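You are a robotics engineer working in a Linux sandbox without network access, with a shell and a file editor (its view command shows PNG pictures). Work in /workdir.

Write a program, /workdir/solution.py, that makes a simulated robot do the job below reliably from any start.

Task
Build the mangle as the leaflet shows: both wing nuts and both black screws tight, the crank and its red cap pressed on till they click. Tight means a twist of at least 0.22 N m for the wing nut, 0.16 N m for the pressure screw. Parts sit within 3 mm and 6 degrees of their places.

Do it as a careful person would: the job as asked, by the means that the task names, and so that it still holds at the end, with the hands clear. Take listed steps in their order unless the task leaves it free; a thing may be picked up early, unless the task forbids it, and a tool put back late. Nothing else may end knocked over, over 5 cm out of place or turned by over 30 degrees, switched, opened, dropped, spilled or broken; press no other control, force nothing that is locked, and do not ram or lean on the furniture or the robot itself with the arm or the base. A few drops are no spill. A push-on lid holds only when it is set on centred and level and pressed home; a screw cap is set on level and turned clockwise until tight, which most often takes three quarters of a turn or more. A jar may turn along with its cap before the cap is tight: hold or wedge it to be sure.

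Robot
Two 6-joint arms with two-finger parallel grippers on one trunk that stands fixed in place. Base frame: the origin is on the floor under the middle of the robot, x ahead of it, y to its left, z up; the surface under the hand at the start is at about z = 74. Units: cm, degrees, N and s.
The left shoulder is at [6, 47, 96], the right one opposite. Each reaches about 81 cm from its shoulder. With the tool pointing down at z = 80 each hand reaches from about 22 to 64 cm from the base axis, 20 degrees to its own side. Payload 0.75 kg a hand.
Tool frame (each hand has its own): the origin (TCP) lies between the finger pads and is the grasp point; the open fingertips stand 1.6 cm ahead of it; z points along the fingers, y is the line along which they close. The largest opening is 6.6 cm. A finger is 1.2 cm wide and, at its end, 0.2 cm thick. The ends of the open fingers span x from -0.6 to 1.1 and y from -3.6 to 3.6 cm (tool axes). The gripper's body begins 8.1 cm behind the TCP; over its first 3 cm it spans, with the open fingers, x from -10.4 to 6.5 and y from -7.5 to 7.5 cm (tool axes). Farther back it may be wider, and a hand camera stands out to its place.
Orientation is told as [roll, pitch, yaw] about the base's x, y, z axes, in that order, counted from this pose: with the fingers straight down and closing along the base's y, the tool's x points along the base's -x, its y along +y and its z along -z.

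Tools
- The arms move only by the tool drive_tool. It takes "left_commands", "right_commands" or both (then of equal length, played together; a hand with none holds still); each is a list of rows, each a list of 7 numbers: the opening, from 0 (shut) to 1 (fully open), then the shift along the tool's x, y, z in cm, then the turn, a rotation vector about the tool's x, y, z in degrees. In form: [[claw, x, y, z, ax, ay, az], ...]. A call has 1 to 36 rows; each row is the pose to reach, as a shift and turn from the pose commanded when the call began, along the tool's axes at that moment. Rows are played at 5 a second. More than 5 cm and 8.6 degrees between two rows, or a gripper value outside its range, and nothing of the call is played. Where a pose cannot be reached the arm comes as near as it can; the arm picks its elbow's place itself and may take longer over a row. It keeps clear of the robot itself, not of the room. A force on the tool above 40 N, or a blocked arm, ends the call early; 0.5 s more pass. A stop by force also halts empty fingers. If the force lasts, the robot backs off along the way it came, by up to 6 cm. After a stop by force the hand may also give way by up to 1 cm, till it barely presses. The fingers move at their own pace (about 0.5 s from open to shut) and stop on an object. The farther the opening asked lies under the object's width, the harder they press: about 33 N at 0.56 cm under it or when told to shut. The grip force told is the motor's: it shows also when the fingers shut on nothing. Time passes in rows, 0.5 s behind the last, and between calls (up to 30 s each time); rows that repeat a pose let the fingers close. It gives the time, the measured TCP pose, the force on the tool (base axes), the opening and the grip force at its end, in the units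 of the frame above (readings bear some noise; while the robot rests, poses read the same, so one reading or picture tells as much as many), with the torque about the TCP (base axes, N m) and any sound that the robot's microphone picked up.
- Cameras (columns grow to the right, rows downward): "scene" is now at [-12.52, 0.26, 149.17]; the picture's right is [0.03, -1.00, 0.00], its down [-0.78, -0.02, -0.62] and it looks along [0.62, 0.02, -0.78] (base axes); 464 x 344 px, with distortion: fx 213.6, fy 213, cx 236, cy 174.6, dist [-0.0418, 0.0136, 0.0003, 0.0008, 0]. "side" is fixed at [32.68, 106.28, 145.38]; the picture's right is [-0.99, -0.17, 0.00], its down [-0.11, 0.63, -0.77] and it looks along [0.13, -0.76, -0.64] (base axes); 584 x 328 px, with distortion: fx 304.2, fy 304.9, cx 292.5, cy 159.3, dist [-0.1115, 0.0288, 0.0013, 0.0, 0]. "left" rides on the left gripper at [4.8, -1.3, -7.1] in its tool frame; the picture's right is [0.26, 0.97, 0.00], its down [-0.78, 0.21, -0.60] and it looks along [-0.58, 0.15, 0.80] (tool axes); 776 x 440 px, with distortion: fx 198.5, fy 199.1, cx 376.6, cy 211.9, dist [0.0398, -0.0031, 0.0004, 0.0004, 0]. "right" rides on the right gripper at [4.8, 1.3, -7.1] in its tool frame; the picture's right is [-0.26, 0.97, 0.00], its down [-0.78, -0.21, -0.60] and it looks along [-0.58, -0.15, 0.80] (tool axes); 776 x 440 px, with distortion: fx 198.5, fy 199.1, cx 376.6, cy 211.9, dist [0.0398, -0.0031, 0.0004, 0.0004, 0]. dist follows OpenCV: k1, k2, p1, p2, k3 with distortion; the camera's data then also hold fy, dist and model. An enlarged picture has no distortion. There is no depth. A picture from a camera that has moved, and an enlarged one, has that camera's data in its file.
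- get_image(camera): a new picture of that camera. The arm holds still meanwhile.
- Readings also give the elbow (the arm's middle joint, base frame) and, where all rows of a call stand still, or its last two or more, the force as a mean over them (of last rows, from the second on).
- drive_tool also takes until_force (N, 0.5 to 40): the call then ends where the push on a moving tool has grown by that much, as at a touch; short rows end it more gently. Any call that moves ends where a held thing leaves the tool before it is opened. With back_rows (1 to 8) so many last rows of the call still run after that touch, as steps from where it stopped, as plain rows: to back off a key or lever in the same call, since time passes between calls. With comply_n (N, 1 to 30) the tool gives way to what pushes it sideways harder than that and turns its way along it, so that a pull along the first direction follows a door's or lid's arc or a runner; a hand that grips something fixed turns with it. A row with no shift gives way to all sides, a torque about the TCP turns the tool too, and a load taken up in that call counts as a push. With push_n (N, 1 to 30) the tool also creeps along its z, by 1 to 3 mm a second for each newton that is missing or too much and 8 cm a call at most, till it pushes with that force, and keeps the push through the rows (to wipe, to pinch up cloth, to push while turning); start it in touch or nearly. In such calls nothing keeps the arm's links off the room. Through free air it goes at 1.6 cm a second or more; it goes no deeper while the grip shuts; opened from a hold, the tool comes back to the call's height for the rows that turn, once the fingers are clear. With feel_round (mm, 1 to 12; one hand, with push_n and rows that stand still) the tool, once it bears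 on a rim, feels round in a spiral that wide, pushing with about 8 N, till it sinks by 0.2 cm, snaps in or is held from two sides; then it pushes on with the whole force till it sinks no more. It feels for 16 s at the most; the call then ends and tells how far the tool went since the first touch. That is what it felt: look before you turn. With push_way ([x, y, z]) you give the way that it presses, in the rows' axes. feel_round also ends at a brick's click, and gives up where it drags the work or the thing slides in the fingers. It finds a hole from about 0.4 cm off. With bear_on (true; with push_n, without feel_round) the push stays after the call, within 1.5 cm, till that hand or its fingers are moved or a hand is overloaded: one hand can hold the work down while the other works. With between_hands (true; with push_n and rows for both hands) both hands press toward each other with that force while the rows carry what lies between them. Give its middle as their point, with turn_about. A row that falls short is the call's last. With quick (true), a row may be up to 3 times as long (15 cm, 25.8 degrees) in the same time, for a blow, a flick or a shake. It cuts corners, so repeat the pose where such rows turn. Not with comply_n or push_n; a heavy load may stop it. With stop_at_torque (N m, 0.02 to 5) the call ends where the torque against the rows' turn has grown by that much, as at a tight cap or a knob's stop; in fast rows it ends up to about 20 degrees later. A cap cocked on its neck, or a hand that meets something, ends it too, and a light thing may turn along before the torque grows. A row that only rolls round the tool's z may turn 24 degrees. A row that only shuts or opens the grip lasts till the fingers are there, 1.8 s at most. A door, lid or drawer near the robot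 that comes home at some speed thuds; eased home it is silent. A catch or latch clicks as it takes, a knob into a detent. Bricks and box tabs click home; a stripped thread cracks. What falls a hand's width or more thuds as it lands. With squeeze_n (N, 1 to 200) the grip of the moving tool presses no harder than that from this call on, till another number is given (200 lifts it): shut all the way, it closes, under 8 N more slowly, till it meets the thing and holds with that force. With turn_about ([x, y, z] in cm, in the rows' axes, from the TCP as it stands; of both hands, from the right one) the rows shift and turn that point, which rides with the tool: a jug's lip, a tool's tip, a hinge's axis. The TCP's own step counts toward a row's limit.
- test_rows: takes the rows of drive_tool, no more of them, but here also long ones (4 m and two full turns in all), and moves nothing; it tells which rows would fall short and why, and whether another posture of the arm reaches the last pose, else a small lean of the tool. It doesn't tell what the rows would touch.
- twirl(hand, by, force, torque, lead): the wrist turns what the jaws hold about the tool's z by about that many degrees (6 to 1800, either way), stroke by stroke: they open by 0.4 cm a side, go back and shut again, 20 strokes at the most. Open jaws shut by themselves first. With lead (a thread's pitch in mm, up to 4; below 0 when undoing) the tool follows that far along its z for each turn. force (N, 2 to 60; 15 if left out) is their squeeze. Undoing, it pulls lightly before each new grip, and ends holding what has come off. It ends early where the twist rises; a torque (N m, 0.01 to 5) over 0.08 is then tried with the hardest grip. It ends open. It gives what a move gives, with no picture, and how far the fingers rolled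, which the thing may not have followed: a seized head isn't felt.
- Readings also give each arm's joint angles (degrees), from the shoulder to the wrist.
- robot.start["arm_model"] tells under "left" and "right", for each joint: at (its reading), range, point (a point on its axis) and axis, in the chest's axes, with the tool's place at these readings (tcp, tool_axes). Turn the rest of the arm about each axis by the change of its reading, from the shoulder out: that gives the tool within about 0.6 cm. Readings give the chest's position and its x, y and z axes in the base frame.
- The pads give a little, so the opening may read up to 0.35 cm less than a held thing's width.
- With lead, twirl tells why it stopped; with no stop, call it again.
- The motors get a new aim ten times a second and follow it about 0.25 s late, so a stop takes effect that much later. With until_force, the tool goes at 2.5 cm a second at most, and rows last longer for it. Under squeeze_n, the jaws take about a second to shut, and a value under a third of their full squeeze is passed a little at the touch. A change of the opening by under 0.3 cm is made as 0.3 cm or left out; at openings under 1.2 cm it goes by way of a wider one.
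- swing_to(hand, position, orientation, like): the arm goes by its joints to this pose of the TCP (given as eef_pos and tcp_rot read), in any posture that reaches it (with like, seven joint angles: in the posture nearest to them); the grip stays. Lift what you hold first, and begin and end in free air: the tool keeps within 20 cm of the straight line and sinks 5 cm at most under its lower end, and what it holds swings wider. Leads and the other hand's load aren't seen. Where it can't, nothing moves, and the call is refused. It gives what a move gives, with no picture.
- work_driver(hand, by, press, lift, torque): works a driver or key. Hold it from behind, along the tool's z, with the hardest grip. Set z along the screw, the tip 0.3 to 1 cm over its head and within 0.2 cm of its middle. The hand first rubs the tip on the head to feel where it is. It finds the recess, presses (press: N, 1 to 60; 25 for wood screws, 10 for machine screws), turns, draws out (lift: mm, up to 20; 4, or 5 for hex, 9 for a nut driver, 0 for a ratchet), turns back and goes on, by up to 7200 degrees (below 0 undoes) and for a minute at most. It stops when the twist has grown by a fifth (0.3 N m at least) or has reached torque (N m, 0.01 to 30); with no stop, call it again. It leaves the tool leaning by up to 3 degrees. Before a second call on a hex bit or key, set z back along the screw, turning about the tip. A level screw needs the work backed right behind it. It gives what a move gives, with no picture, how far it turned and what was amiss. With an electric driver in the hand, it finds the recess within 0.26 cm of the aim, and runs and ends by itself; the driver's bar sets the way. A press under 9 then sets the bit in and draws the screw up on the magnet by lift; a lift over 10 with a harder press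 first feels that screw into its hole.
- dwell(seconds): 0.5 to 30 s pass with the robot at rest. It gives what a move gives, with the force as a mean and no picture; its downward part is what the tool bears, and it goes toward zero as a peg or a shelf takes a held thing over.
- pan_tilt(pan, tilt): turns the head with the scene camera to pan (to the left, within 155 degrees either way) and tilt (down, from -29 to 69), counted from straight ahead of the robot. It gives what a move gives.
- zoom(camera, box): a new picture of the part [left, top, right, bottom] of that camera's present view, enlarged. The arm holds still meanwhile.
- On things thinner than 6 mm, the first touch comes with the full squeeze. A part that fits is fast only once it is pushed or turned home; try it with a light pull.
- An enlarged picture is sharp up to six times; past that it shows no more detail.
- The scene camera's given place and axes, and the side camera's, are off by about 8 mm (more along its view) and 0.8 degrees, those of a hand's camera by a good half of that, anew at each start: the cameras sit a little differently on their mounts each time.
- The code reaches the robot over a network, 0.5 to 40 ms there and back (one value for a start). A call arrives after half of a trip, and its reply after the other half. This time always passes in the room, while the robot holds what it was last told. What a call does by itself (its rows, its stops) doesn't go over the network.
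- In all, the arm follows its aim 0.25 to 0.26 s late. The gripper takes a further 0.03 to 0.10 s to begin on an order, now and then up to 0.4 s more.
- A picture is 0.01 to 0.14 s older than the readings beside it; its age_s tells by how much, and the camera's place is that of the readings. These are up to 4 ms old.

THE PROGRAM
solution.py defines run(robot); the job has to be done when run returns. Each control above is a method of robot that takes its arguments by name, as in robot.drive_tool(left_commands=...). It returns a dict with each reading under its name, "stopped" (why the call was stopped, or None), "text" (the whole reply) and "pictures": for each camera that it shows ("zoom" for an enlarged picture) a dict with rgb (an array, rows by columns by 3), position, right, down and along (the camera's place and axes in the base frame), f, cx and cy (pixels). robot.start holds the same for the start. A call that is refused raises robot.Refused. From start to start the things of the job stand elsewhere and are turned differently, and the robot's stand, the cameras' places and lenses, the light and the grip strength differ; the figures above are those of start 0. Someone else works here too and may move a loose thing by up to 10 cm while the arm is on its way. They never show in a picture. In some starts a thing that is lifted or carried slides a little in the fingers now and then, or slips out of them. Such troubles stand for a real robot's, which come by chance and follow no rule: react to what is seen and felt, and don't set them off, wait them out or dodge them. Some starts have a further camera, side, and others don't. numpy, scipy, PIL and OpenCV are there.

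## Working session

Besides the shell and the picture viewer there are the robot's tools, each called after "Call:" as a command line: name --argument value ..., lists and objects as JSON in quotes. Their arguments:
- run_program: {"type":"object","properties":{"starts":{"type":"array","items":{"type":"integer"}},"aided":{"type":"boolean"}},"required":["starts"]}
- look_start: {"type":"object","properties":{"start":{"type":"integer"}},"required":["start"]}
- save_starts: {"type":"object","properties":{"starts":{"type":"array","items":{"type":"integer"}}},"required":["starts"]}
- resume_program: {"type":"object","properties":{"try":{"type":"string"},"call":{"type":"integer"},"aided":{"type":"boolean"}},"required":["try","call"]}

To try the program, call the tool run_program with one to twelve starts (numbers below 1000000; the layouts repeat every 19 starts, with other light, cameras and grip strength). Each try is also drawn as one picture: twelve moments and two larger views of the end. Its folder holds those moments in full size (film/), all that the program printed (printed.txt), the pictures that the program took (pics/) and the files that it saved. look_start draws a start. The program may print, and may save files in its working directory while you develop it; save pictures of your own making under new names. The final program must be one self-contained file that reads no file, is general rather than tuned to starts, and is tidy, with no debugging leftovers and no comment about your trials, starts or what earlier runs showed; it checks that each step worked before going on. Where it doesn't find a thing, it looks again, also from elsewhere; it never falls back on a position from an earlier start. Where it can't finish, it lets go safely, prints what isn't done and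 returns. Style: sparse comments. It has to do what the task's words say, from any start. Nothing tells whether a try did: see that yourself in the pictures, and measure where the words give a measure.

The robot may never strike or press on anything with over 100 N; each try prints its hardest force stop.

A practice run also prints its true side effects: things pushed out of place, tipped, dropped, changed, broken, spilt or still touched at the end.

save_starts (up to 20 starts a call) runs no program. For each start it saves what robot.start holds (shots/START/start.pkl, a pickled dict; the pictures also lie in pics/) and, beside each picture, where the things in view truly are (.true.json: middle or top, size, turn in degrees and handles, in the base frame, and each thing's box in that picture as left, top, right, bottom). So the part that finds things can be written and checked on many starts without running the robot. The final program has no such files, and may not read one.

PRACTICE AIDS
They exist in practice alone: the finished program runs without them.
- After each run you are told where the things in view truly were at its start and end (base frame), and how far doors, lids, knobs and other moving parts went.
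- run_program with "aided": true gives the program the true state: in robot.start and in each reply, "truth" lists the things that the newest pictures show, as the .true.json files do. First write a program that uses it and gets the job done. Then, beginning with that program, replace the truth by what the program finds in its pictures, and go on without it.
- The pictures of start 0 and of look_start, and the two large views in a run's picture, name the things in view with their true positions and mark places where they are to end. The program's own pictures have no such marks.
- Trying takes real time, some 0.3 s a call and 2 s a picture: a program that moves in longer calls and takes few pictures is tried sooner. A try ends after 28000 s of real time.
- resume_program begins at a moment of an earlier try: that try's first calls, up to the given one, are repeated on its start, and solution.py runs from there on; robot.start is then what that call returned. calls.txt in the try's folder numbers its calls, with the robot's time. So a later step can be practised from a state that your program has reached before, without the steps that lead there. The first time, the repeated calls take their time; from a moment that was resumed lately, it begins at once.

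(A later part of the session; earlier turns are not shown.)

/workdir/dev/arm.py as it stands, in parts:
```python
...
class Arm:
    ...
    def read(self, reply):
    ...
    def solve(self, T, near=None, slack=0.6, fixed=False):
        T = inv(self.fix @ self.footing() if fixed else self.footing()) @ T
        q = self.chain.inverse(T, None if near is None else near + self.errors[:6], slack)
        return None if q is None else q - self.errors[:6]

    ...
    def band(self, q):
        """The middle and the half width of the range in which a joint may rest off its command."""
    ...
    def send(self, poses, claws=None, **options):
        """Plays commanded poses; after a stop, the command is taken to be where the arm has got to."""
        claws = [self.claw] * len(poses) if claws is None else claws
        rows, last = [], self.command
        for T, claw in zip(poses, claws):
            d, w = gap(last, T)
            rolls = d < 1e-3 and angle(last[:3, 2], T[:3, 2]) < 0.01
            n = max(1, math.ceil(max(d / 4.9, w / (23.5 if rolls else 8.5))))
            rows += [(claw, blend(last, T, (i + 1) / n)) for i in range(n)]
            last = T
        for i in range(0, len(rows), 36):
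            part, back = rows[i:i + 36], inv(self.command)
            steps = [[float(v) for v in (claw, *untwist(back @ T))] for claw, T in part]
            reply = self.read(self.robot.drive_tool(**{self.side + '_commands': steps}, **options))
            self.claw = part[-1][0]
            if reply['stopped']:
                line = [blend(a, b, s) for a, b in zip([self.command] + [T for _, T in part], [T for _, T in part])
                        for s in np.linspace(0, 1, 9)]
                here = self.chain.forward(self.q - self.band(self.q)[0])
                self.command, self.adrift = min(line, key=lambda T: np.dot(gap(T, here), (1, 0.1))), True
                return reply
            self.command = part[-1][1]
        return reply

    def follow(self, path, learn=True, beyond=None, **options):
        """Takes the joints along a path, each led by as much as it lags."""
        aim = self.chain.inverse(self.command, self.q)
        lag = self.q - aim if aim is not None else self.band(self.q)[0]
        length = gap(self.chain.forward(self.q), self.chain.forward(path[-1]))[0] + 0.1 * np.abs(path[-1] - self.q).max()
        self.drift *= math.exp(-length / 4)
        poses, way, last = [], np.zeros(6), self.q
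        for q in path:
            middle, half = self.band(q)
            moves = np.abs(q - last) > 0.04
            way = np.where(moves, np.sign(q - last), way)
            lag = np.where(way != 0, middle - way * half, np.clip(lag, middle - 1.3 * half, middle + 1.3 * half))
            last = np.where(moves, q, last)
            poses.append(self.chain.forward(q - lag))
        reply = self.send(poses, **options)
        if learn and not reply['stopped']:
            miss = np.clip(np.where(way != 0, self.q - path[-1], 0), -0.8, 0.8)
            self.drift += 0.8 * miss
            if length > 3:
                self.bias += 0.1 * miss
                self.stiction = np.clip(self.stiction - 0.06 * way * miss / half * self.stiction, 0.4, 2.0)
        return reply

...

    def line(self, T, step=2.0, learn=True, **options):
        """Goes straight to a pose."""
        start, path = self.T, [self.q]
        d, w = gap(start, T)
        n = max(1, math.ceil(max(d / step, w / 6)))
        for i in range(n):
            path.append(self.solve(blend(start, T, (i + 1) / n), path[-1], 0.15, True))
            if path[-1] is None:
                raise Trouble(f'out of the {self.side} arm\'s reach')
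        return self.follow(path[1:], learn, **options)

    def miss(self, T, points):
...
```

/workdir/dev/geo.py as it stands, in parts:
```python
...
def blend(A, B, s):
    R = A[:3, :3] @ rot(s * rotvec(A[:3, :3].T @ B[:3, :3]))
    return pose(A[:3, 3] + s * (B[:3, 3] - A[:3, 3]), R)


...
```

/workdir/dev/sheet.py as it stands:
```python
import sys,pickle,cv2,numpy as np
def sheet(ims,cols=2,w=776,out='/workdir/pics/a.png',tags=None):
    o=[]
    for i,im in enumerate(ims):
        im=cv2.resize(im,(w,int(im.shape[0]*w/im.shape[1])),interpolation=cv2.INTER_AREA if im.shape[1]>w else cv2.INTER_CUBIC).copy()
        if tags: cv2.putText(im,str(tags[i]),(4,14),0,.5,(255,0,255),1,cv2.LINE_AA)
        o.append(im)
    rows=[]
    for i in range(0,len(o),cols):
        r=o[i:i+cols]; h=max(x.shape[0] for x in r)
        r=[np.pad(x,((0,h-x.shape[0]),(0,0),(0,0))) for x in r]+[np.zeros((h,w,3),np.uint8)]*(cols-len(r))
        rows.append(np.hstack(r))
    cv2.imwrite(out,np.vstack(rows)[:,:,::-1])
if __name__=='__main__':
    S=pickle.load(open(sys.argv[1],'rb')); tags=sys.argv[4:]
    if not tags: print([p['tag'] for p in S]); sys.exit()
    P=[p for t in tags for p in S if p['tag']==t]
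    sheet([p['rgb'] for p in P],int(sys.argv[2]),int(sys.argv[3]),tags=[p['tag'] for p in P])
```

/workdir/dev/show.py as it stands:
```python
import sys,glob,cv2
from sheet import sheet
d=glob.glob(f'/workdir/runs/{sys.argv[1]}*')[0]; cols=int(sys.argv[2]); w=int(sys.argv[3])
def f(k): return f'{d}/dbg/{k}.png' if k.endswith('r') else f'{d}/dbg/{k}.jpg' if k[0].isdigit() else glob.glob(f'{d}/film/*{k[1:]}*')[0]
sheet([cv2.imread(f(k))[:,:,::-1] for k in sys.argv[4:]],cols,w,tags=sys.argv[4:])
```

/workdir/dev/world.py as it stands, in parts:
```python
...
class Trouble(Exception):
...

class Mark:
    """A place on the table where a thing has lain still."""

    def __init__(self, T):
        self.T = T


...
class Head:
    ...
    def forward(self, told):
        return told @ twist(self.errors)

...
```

Call:
run_program --starts '[7,15]'

```text
start 7: the program ran to its end; ended at 69 s after 39 calls; force stops 0; side effects: none; picture: runs/017_start7/film.png
truly, at the start (base frame, cm): mangle frame middle [55.6, 11.3, 83.8], turned -84.0 degrees; drip pan middle [60.5, -25.6, 75.0], turned -69.0 degrees; drive roller middle [49.0, 30.0, 76.8], turned -87.0 degrees; pressure roller middle [47.2, 37.5, 76.8], turned -87.0 degrees; top bar middle [37.2, 9.9, 75.3], turned -98.0 degrees; brass bearing middle [30.8, -8.0, 75.1], turned -77.0 degrees; sliding bearing middle [37.1, -5.9, 75.7], turned -81.0 degrees; coil spring middle [41.3, -15.5, 75.4], turned -124.0 degrees; spring button middle [35.0, -22.1, 74.7], turned -85.0 degrees; feed board middle [42.8, 45.6, 74.5], turned 2.0 degrees; brass bearing middle [32.4, -13.3, 75.1], turned -98.0 degrees; sliding bearing middle [49.2, -4.6, 75.7], turned -92.0 degrees; coil spring middle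 [31.1, -23.0, 75.4], turned -106.0 degrees; spring button middle [31.9, -29.7, 74.7], turned -78.0 degrees; feed board middle [54.0, 59.1, 74.5], turned -18.0 degrees; wing nut middle [41.2, -10.9, 75.0], turned -10.0 degrees
truly, at the end (base frame, cm): mangle frame middle [55.6, 11.3, 83.8], turned -84.0 degrees; drip pan middle [60.5, -25.6, 75.0], turned -69.0 degrees; drive roller middle [49.0, 30.0, 76.8], turned -87.0 degrees; pressure roller middle [47.2, 37.5, 76.8], turned -87.0 degrees; top bar middle [37.1, 10.0, 75.3], turned -98.0 degrees; brass bearing middle [30.8, -8.0, 75.1], turned -77.0 degrees; sliding bearing middle [37.1, -5.9, 75.7], turned -81.0 degrees; coil spring middle [41.3, -15.5, 75.4], turned -124.0 degrees; spring button middle [35.0, -22.1, 74.7], turned -85.0 degrees; feed board middle [42.8, 45.6, 74.5], turned 2.0 degrees; brass bearing middle [32.4, -13.3, 75.1], turned -98.0 degrees; sliding bearing middle [49.2, -4.6, 75.7], turned -92.0 degrees; coil spring middle [31.1, -23.0, 75.4], turned -106.0 degrees; spring button middle [31.9, -29.7, 74.7], turned -78.0 degrees; feed board middle [54.0, 59.1, 74.5], turned -18.0 degrees; wing nut middle [41.2, -10.9, 75.0], turned -10.0 degrees
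23
et_down
    arm.travel(self.above(arm, place @ inv(thing.seat), 3.5))
    ~~~~~~~~~~^^^^^^^^^^^^^^^^^^^^^^^^^^^^^^^^^^^^^^^^^^^^^^^
  File "/workdir/dev/arm.py", line 232, in travel
    raise Trouble(f'the {self.side} arm was stopped: {reply["stopped"]}')
world.Trouble: the left arm was stopped: stopped in row 1 (left hand): the held thing left the tool; the commanded pose is now the measured one

real 62

start 15: the program ran to its end; ended at 86 s after 48 calls; force stops 0; side effects: none; picture: runs/017_start15/film.png
truly, at the start (base frame, cm): mangle frame middle [56.1, 30.5, 83.8], turned -97.0 degrees; drip pan middle [57.3, -7.7, 75.0], turned -82.0 degrees; drive roller middle [52.2, 48.6, 76.8], turned -91.0 degrees; pressure roller middle [50.9, 56.3, 76.8], turned -91.0 degrees; top bar middle [34.8, 31.5, 75.3], turned -100.0 degrees; brass bearing middle [31.7, 12.6, 75.1], turned -89.0 degrees; sliding bearing middle [39.8, 15.3, 75.7], turned -93.0 degrees; coil spring middle [38.8, 0.4, 75.4], turned -88.0 degrees; spring button middle [32.9, 2.2, 74.7], turned -116.0 degrees; feed board middle [60.2, 66.1, 74.5], turned 7.0 degrees; brass bearing middle [31.6, 7.4, 75.1], turned -69.0 degrees; sliding bearing middle [39.4, 10.5, 75.7], turned -86.0 degrees; coil spring middle [43.6, 0.7, 75.4], turned -67.0 degrees; spring button middle [34.4, -2.6, 74.7], turned -116.0 degrees; feed board middle [58.6, 79.5, 74.5], turned 2.0 degrees; wing nut middle [55.6, 7.3, 75.0], turned 5.0 degrees
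truly, at the end (base frame, cm): mangle frame middle [56.1, 30.5, 83.8], turned -97.0 degrees; drip pan middle [57.3, -7.7, 75.0], turned -82.0 degrees; drive roller middle [52.2, 48.6, 76.8], turned -91.0 degrees; pressure roller middle [50.9, 56.3, 76.8], turned -91.0 degrees; top bar middle [34.7, 74.0, 75.3], turned 91.0 degrees; brass bearing middle [31.7, 12.6, 75.1], turned -89.0 degrees; sliding bearing middle [39.8, 15.3, 75.7], turned -93.0 degrees; coil spring middle [38.8, 0.4, 75.4], turned -88.0 degrees; spring button middle [32.9, 2.2, 74.7], turned -116.0 degrees; feed board middle [60.2, 66.1, 74.5], turned 7.0 degrees; brass bearing middle [31.6, 7.4, 75.1], turned -69.0 degrees; sliding bearing middle [39.4, 10.5, 75.7], turned -86.0 degrees; coil spring middle [43.6, 0.7, 75.4], turned -67.0 degrees; spring button middle [34.4, -2.6, 74.7], turned -116.0 degrees; feed board middle [58.6, 79.5, 74.5], turned 2.0 degrees; wing nut middle [55.6, 7.3, 75.0], turned 5.0 degrees
23
real 78
```

```bash
cd /workdir; cat runs/017_start7/log.txt | head -20; cat runs/017_start15/log.txt; cd dev; python show.py 017_start7 2 776 2 3 5 6 8 9
```

```text
[16 13s] survey <1>
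[18 27s] calibrate right mount 0.87 [-0.  -0.  -0.1 -2.8 -2.  -1.  -0.5  0.3 -0.3 -0.1 -0.1 -0. ] <2>
[20 31s] calibrate right mount 0.83 [ 0.2 -0.1 -0.1 -4.1 -2.   0.7 -0.5  0.1 -0.4 -0.   0.   0.1] <3>
[22 37s] calibrate right mount 0.85 [ 0.2 -0.2  0.5 -4.  -2.3  0.7 -0.5  0.1 -0.2 -0.1 -0.1  0.1] <4>
[25 46s] calibrate left mount 0.83 [ 0.  -0.  -0.1 -0.  -1.7 -0.   0.1 -0.3  0.   0.  -0.  -0. ] <5>
[27 50s] calibrate left mount 0.85 [-0.2 -0.1 -0.1  0.4 -2.  -0.9  0.2 -0.5  0.  -0.1  0.2  0.1] <6>
[29 56s] calibrate left mount 0.82 [ 0.1 -0.3 -0.4 -0.3 -1.4  0.1  0.3 -0.3 -0.1 -0.1  0.3 -0.1] <7>
[29 56s] === saved survey at call 29
[29 56s] shift top bar by left to [36. 64.] -90 lean 0
[31 62s] spot top bar 0.65 <8>
[37 68s] take top bar left miss [-0.04  0.07 -0.01  0.05  0.01 -0.32] opening 2.58
   [39] drive_tool stopped=stopped in row 1 (left hand): the held thing left the tool; the commanded pose is now the measured one sound=None
Traceback (most recent call last):
  File "/workdir/dev/harness.py", line 57, in run
    try: f(robot)
         ~^^^^^^^
  File "solution.py", line 8, in run
    J.shift_thing(bar,[J.left],lambda:[p for r,p in sorted(J.free_places(bar),key=lambda f:-min(f[0],4)+.05*abs(f[1][1,3]-60)+.1*abs(f[1][0,3]-35))])
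    ~~~~~~~~~~~~~^^^^^^^^^^^^^^^^^^^^^^^^^^^^^^^^^^^^^^^^^^^^^^^^^^^^^^^^^^^^^^^^^^^^^^^^^^^^^^^^^^^^^^^^^^^^^^^^^^^^^^^^^^^^^^^^^^^^^^^^^^^^^^^^^^^^
  File "/workdir/dev/hands.py", line 316, in shift_thing
[16 14s] survey <1>
[19 31s] calibrate right mount 0.87 [ 0.3  0.1  0.1 -3.   0.1 -4.4 -0.2  0.4 -0.2 -0.1 -0.1  0.1] <2>
[21 35s] calibrate right mount 0.80 [ 0.5 -0.1 -0.  -5.6  0.4 -1.8 -0.4  0.4 -0.5  0.   0.1  0.3] <3>
[23 40s] calibrate right mount 0.89 [ 0.4  0.   0.3 -6.   0.  -2.  -0.6  0.4 -0.2  0.2  0.4  0.3] <4>
[26 49s] calibrate left mount 0.92 [-0.1 -0.1 -0.1  3.6 -2.1  3.4 -0.2  0.3 -0.2 -0.2 -0.   0. ] <5>
[28 53s] calibrate left mount 0.86 [-0.4  0.1  0.2  3.4 -2.3  3.1  0.1 -0.2  0.3 -0.3  0.2  0.2] <6>
[30 59s] calibrate left mount 0.85 [-0.3 -0.   0.2  3.2 -2.1  3.5  0.1 -0.   0.3 -0.4  0.3  0.2] <7>
[30 59s] === saved survey at call 30
[30 59s] shift top bar by left to [36. 74.] -90 lean 0
[32 65s] spot top bar 0.65 <8>
[40 72s] take top bar left miss [-0.1   0.24 -0.09 -0.36 -0.11  0.6 ] opening 2.58
[44 82s] holds top bar 0.68 [-0.16  0.08  0.15  0.69 -0.43 -0.25] <9>
[48 86s] === saved bar at call 48[ WARN:0@0.015] global loadsave.cpp:275 findDecoder imread_('/workdir/runs/017_start7/dbg/9.jpg'): can't open/read file: check file path/integrity
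Traceback (most recent call last):
  File "/workdir/dev/show.py", line 5, in <module>
    sheet([cv2.imread(f(k))[:,:,::-1] for k in sys.argv[4:]],cols,w,tags=sys.argv[4:])
           ~~~~~~~~~~~~~~~~^^^^^^^^^^
TypeError: 'NoneType' object is not subscriptable
```

View /workdir/pics/a.png

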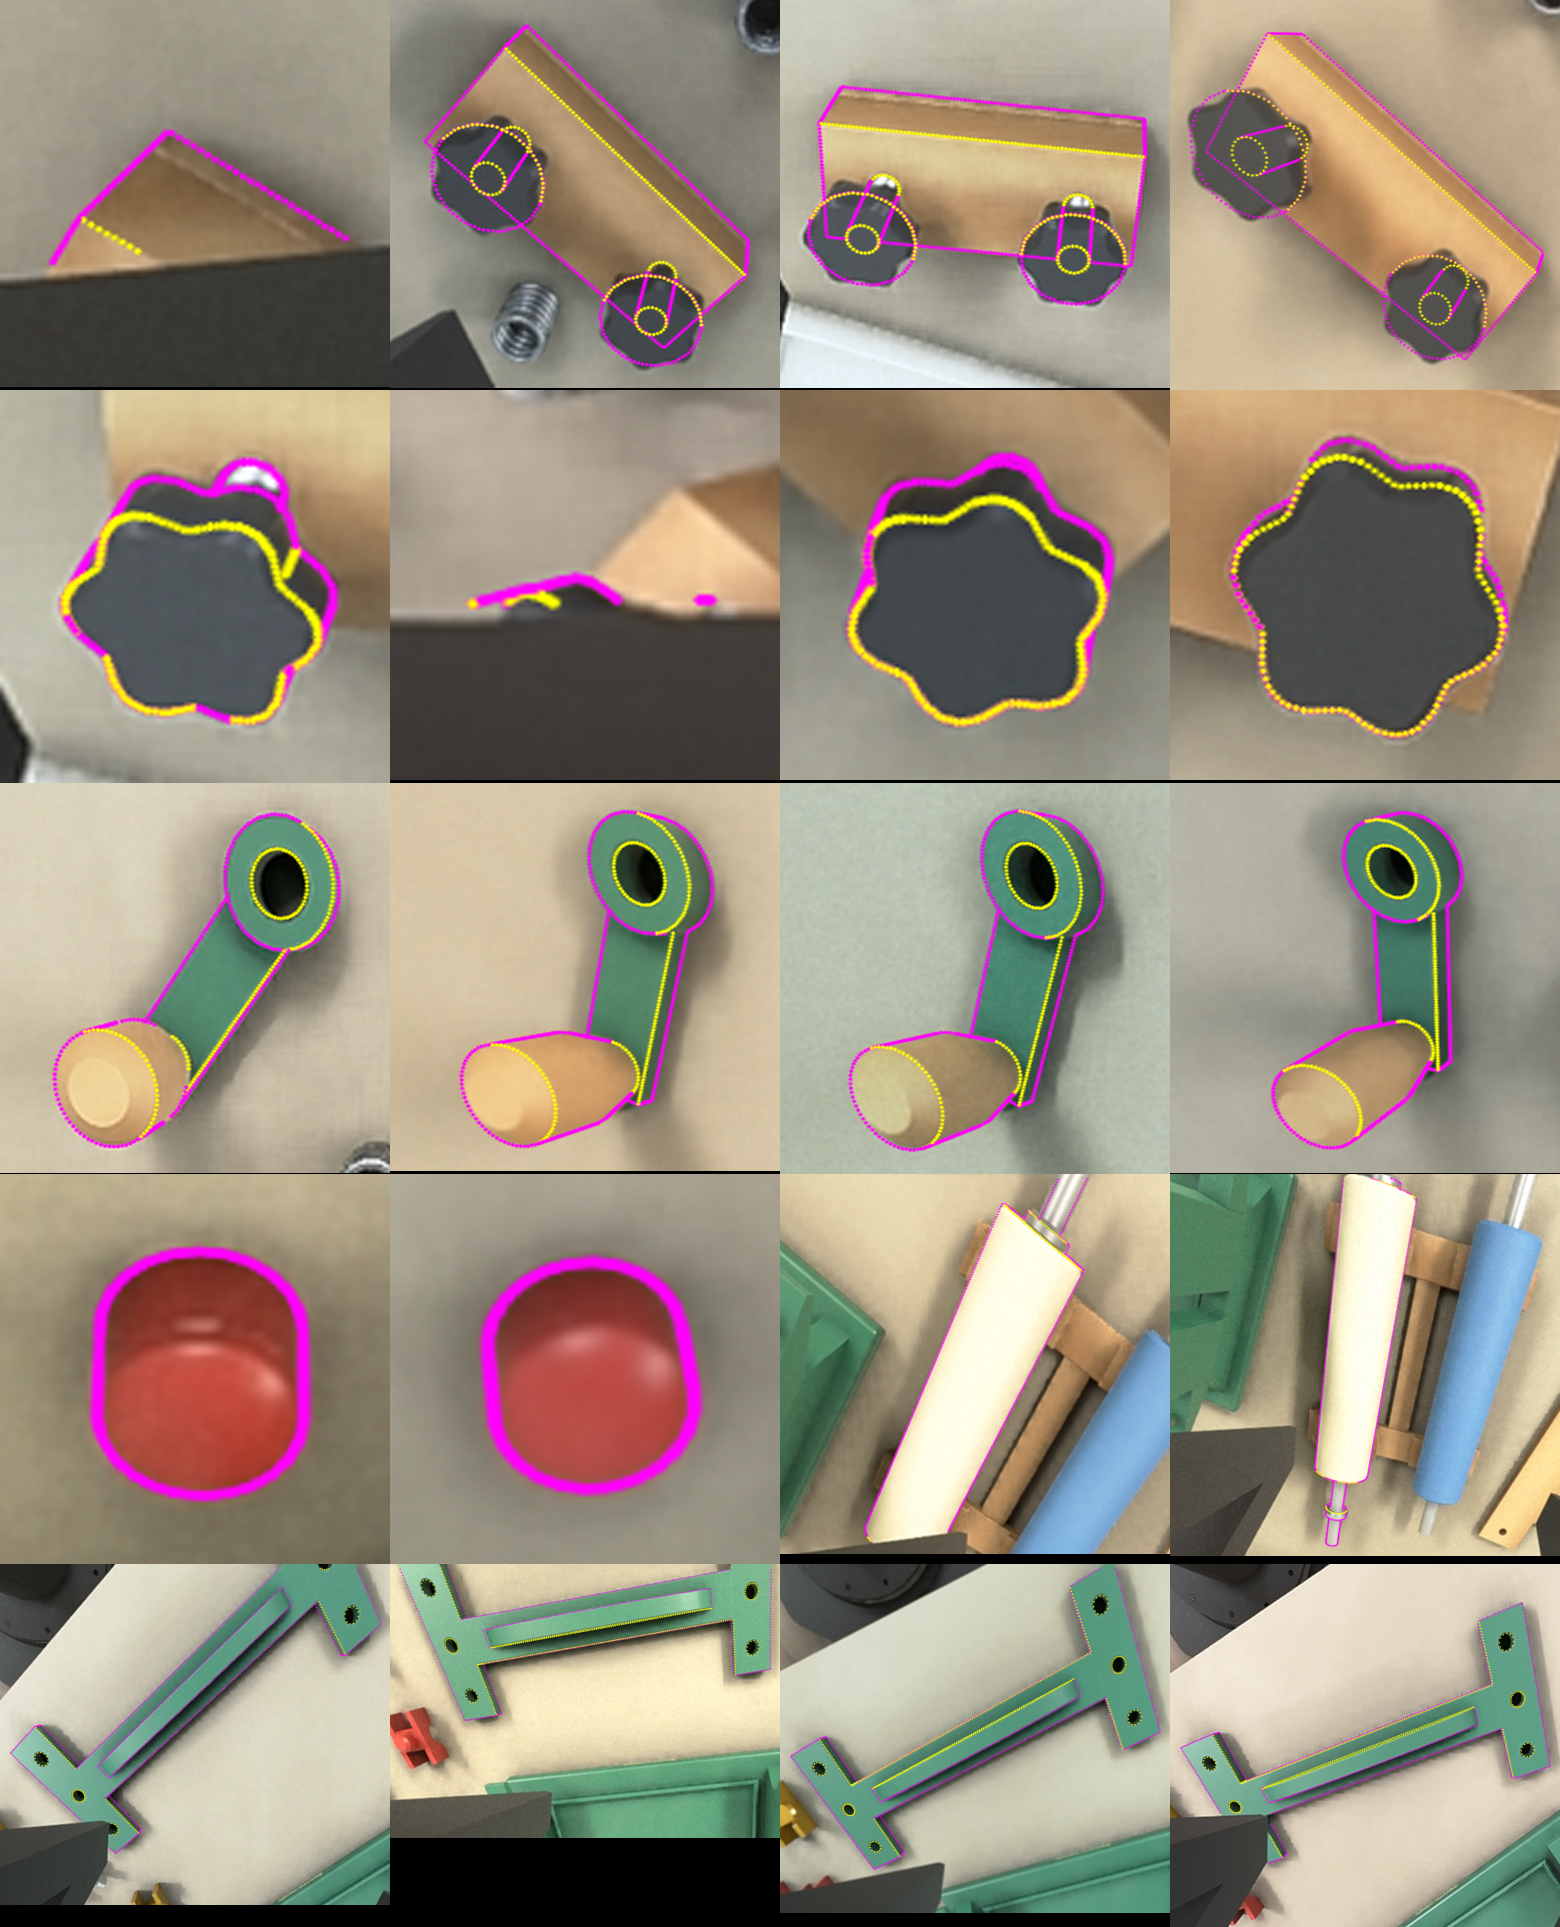

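```bash
cd /workdir/dev; rm ../pics/a.png; python show.py 017_start7 2 700 2 4 7 8; ls ../runs/017_start7/film; tail -12 ../runs/017_start7/calls.txt
```

```text
00_0s.png
01_6s.png
02_11s.png
03_13s.png
04_27s.png
05_37s.png
06_42s.png
07_50s.png
08_56s.png
09_62s.png
10_68s.png
11_69s.png
28 56.2 s drive_tool
29 56.2 s get_image
30 61.9 s drive_tool
31 61.9 s get_image
32 63.4 s drive_tool
33 64.7 s drive_tool
34 65.4 s drive_tool
35 66.1 s drive_tool
36 66.8 s drive_tool
37 67.7 s drive_tool
38 68.6 s drive_tool
39 69.3 s drive_tool
```

View /workdir/pics/a.png

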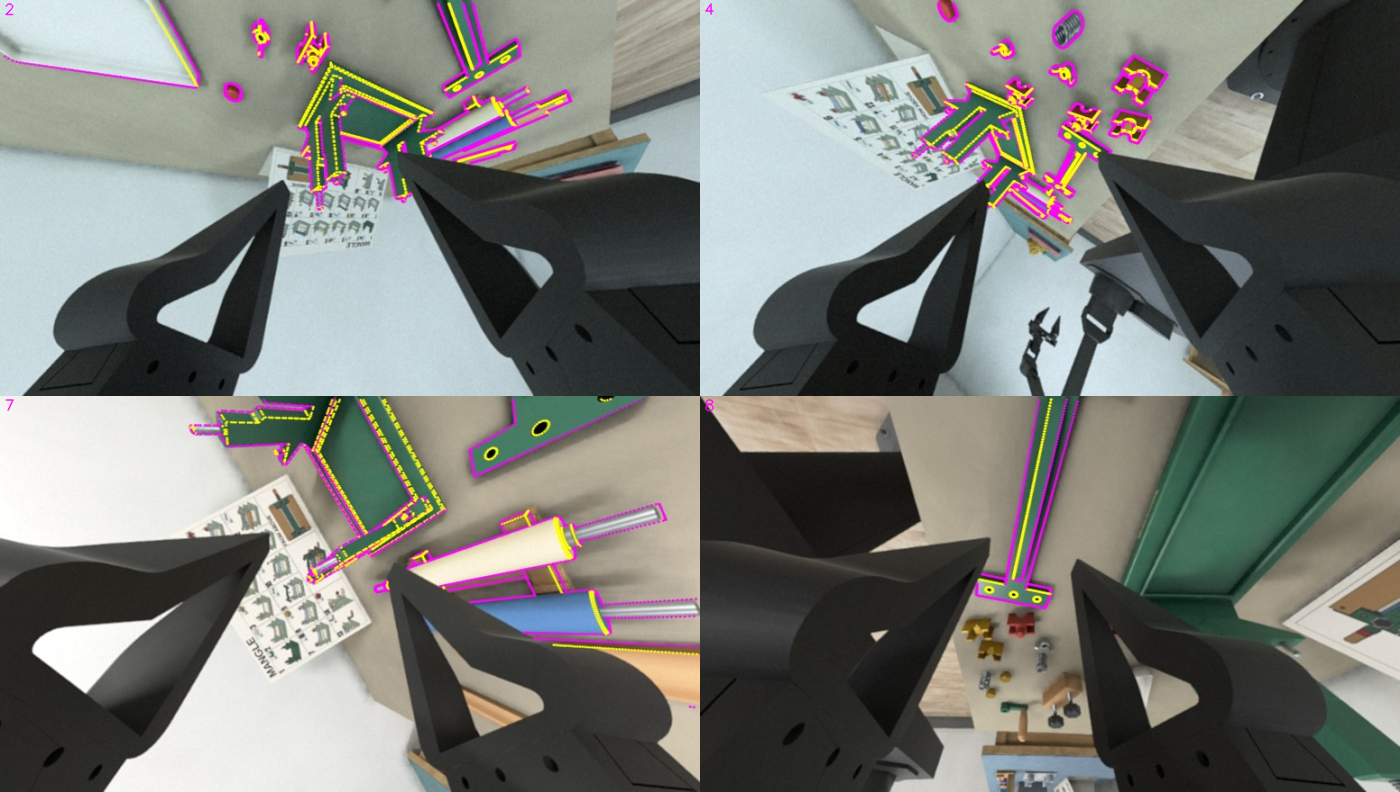

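```bash
cd /workdir/dev; grep -rh "stopped" ../runs/*/printed.txt | sort | uniq -c | sort -rn | head -12 | cut -c1-330; python - <<'E'
s=open('arm.py').read()
s=s.replace("""            if reply['stopped']:
                line = [blend(a, b, s) for a, b in zip([self.command] + [T for _, T in part], [T for _, T in part])
                        for s in np.linspace(0, 1, 9)]
                here = self.chain.forward(self.q - self.band(self.q)[0])
                self.command, self.adrift = min(line, key=lambda T: np.dot(gap(T, here), (1, 0.1))), True
                return reply
""","""            if reply['stopped']:
                line = [blend(a, b, s) for a, b in zip([self.command] + [T for _, T in part], [T for _, T in part])
                        for s in np.linspace(0, 1, 9)]
                here = self.chain.forward(self.q - self.band(self.q)[0])
                self.command, self.adrift = min(line, key=lambda T: np.dot(gap(T, here), (1, 0.1))), True
                if 'left the tool' in reply['stopped']:
                    raise Lost
                return reply
""")
s=s.replace("""        start, path = self.T, [self.q]
        d, w = gap(start, T)
        n = max(1, math.ceil(max(d / step, w / 6)))
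        for i in range(n):
            path.append(self.solve(blend(start, T, (i + 1) / n), path[-1], 0.15, True))
            if path[-1] is None:
                raise Trouble(f'out of the {self.side} arm\\'s reach')
        return self.follow(path[1:], learn, **options)
""","""        start = self.T
        d, w = gap(start, T)
        n = max(1, math.ceil(max(d / step, w / 6)))
        return self.trace([blend(start, T, (i + 1) / n) for i in range(n)], learn, **options)

    def trace(self, poses, learn=True, **options):
        path = [self.q]
        for T in poses:
            path.append(self.solve(T, path[-1], 0.15, True))
            if path[-1] is None:
                raise Trouble(f'out of the {self.side} arm\\'s reach')
        return self.follow(path[1:], learn, **options)
""")
s=s.replace("learn=True, beyond=None, **options","learn=True, **options")
open('arm.py','w').write(s)
s=open('world.py').read()
s=s.replace("""class Mark:""","""class Lost(Exception):
    \"\"\"A thing has left the hand, or is not where it was.\"\"\"


class Mark:""")
open('world.py','w').write(s)
E
cat ../runs/015_start2/printed.txt | cut -c1-260 | head -40
```

```text
      1 world.Trouble: the left arm was stopped: stopped in row 1 (left hand): the held thing left the tool; the commanded pose is now the measured one
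      1 stopped None
      1 dict_keys(['stopped', 'text', 'time', 'left_eef_pos', 'left_tcp_rot', 'left_ft_force', 'left_moment', 'left_opening', 'left_finger_force', 'left_joint angles', 'left_elbow', 'right_eef_pos', 'right_tcp_rot', 'right_ft_force', 'right_moment', 'right_opening', 'right_finger_force', 'right_joint angles', 'right_elbow', "lef
      1 dict_keys(['stopped', 'text', 'taken', 'pictures'])
      1 STOP stopped in row 8 (left hand): the force on the tool changed by as much as was asked; the commanded pose now lies on the row's line, as far along as the tool got
      1     raise Trouble(f'the {self.side} arm was stopped: {reply["stopped"]}')
0.1 1 [-0.29  0.25  1.09 -0.14 -0.14 -0.22] [0.05 0.06 0.08 0.06 0.06 0.04] tau [-0.02  0.12  0.84 -0.05  0.56 -0.03] [0.1  0.21 0.17 0.05 0.1  0.02]
0.3 1 [-0.25  0.22  1.15 -0.13 -0.27 -0.36] [0.04 0.1  0.14 0.06 0.14 0.06] tau [-0.08  0.14  0.85 -0.09  0.55 -0.03] [0.17 0.16 0.12 0.08 0.08 0.02]
0.3 4 [-0.28  0.3   1.07 -0.14 -0.22 -0.42] [0.04 0.09 0.17 0.05 0.11 0.03] tau [-0.06  0.24  0.8  -0.08  0.46 -0.03] [0.21 0.21 0.19 0.09 0.09 0.02]
1 1 [-0.24  0.31  1.08 -0.24 -0.24 -0.42] [0.07 0.15 0.22 0.1  0.19 0.07] tau [-0.14  0.12  0.88 -0.14  0.61 -0.04] [0.27 0.25 0.22 0.13 0.12 0.02]
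1 4 [-0.32  0.25  1.14 -0.14 -0.28 -0.25] [0.1  0.15 0.26 0.14 0.21 0.17] tau [-0.11  0.19  0.91 -0.13  0.58 -0.03] [0.26 0.27 0.16 0.12 0.09 0.02]
2.5 2 [-0.24  0.26  1.13 -0.21 -0.24 -0.35] [0.06 0.21 0.31 0.06 0.24 0.19] tau [ 0.05  0.28  0.94 -0.08  0.6  -0.03] [0.22 0.19 0.18 0.1  0.14 0.02]
```

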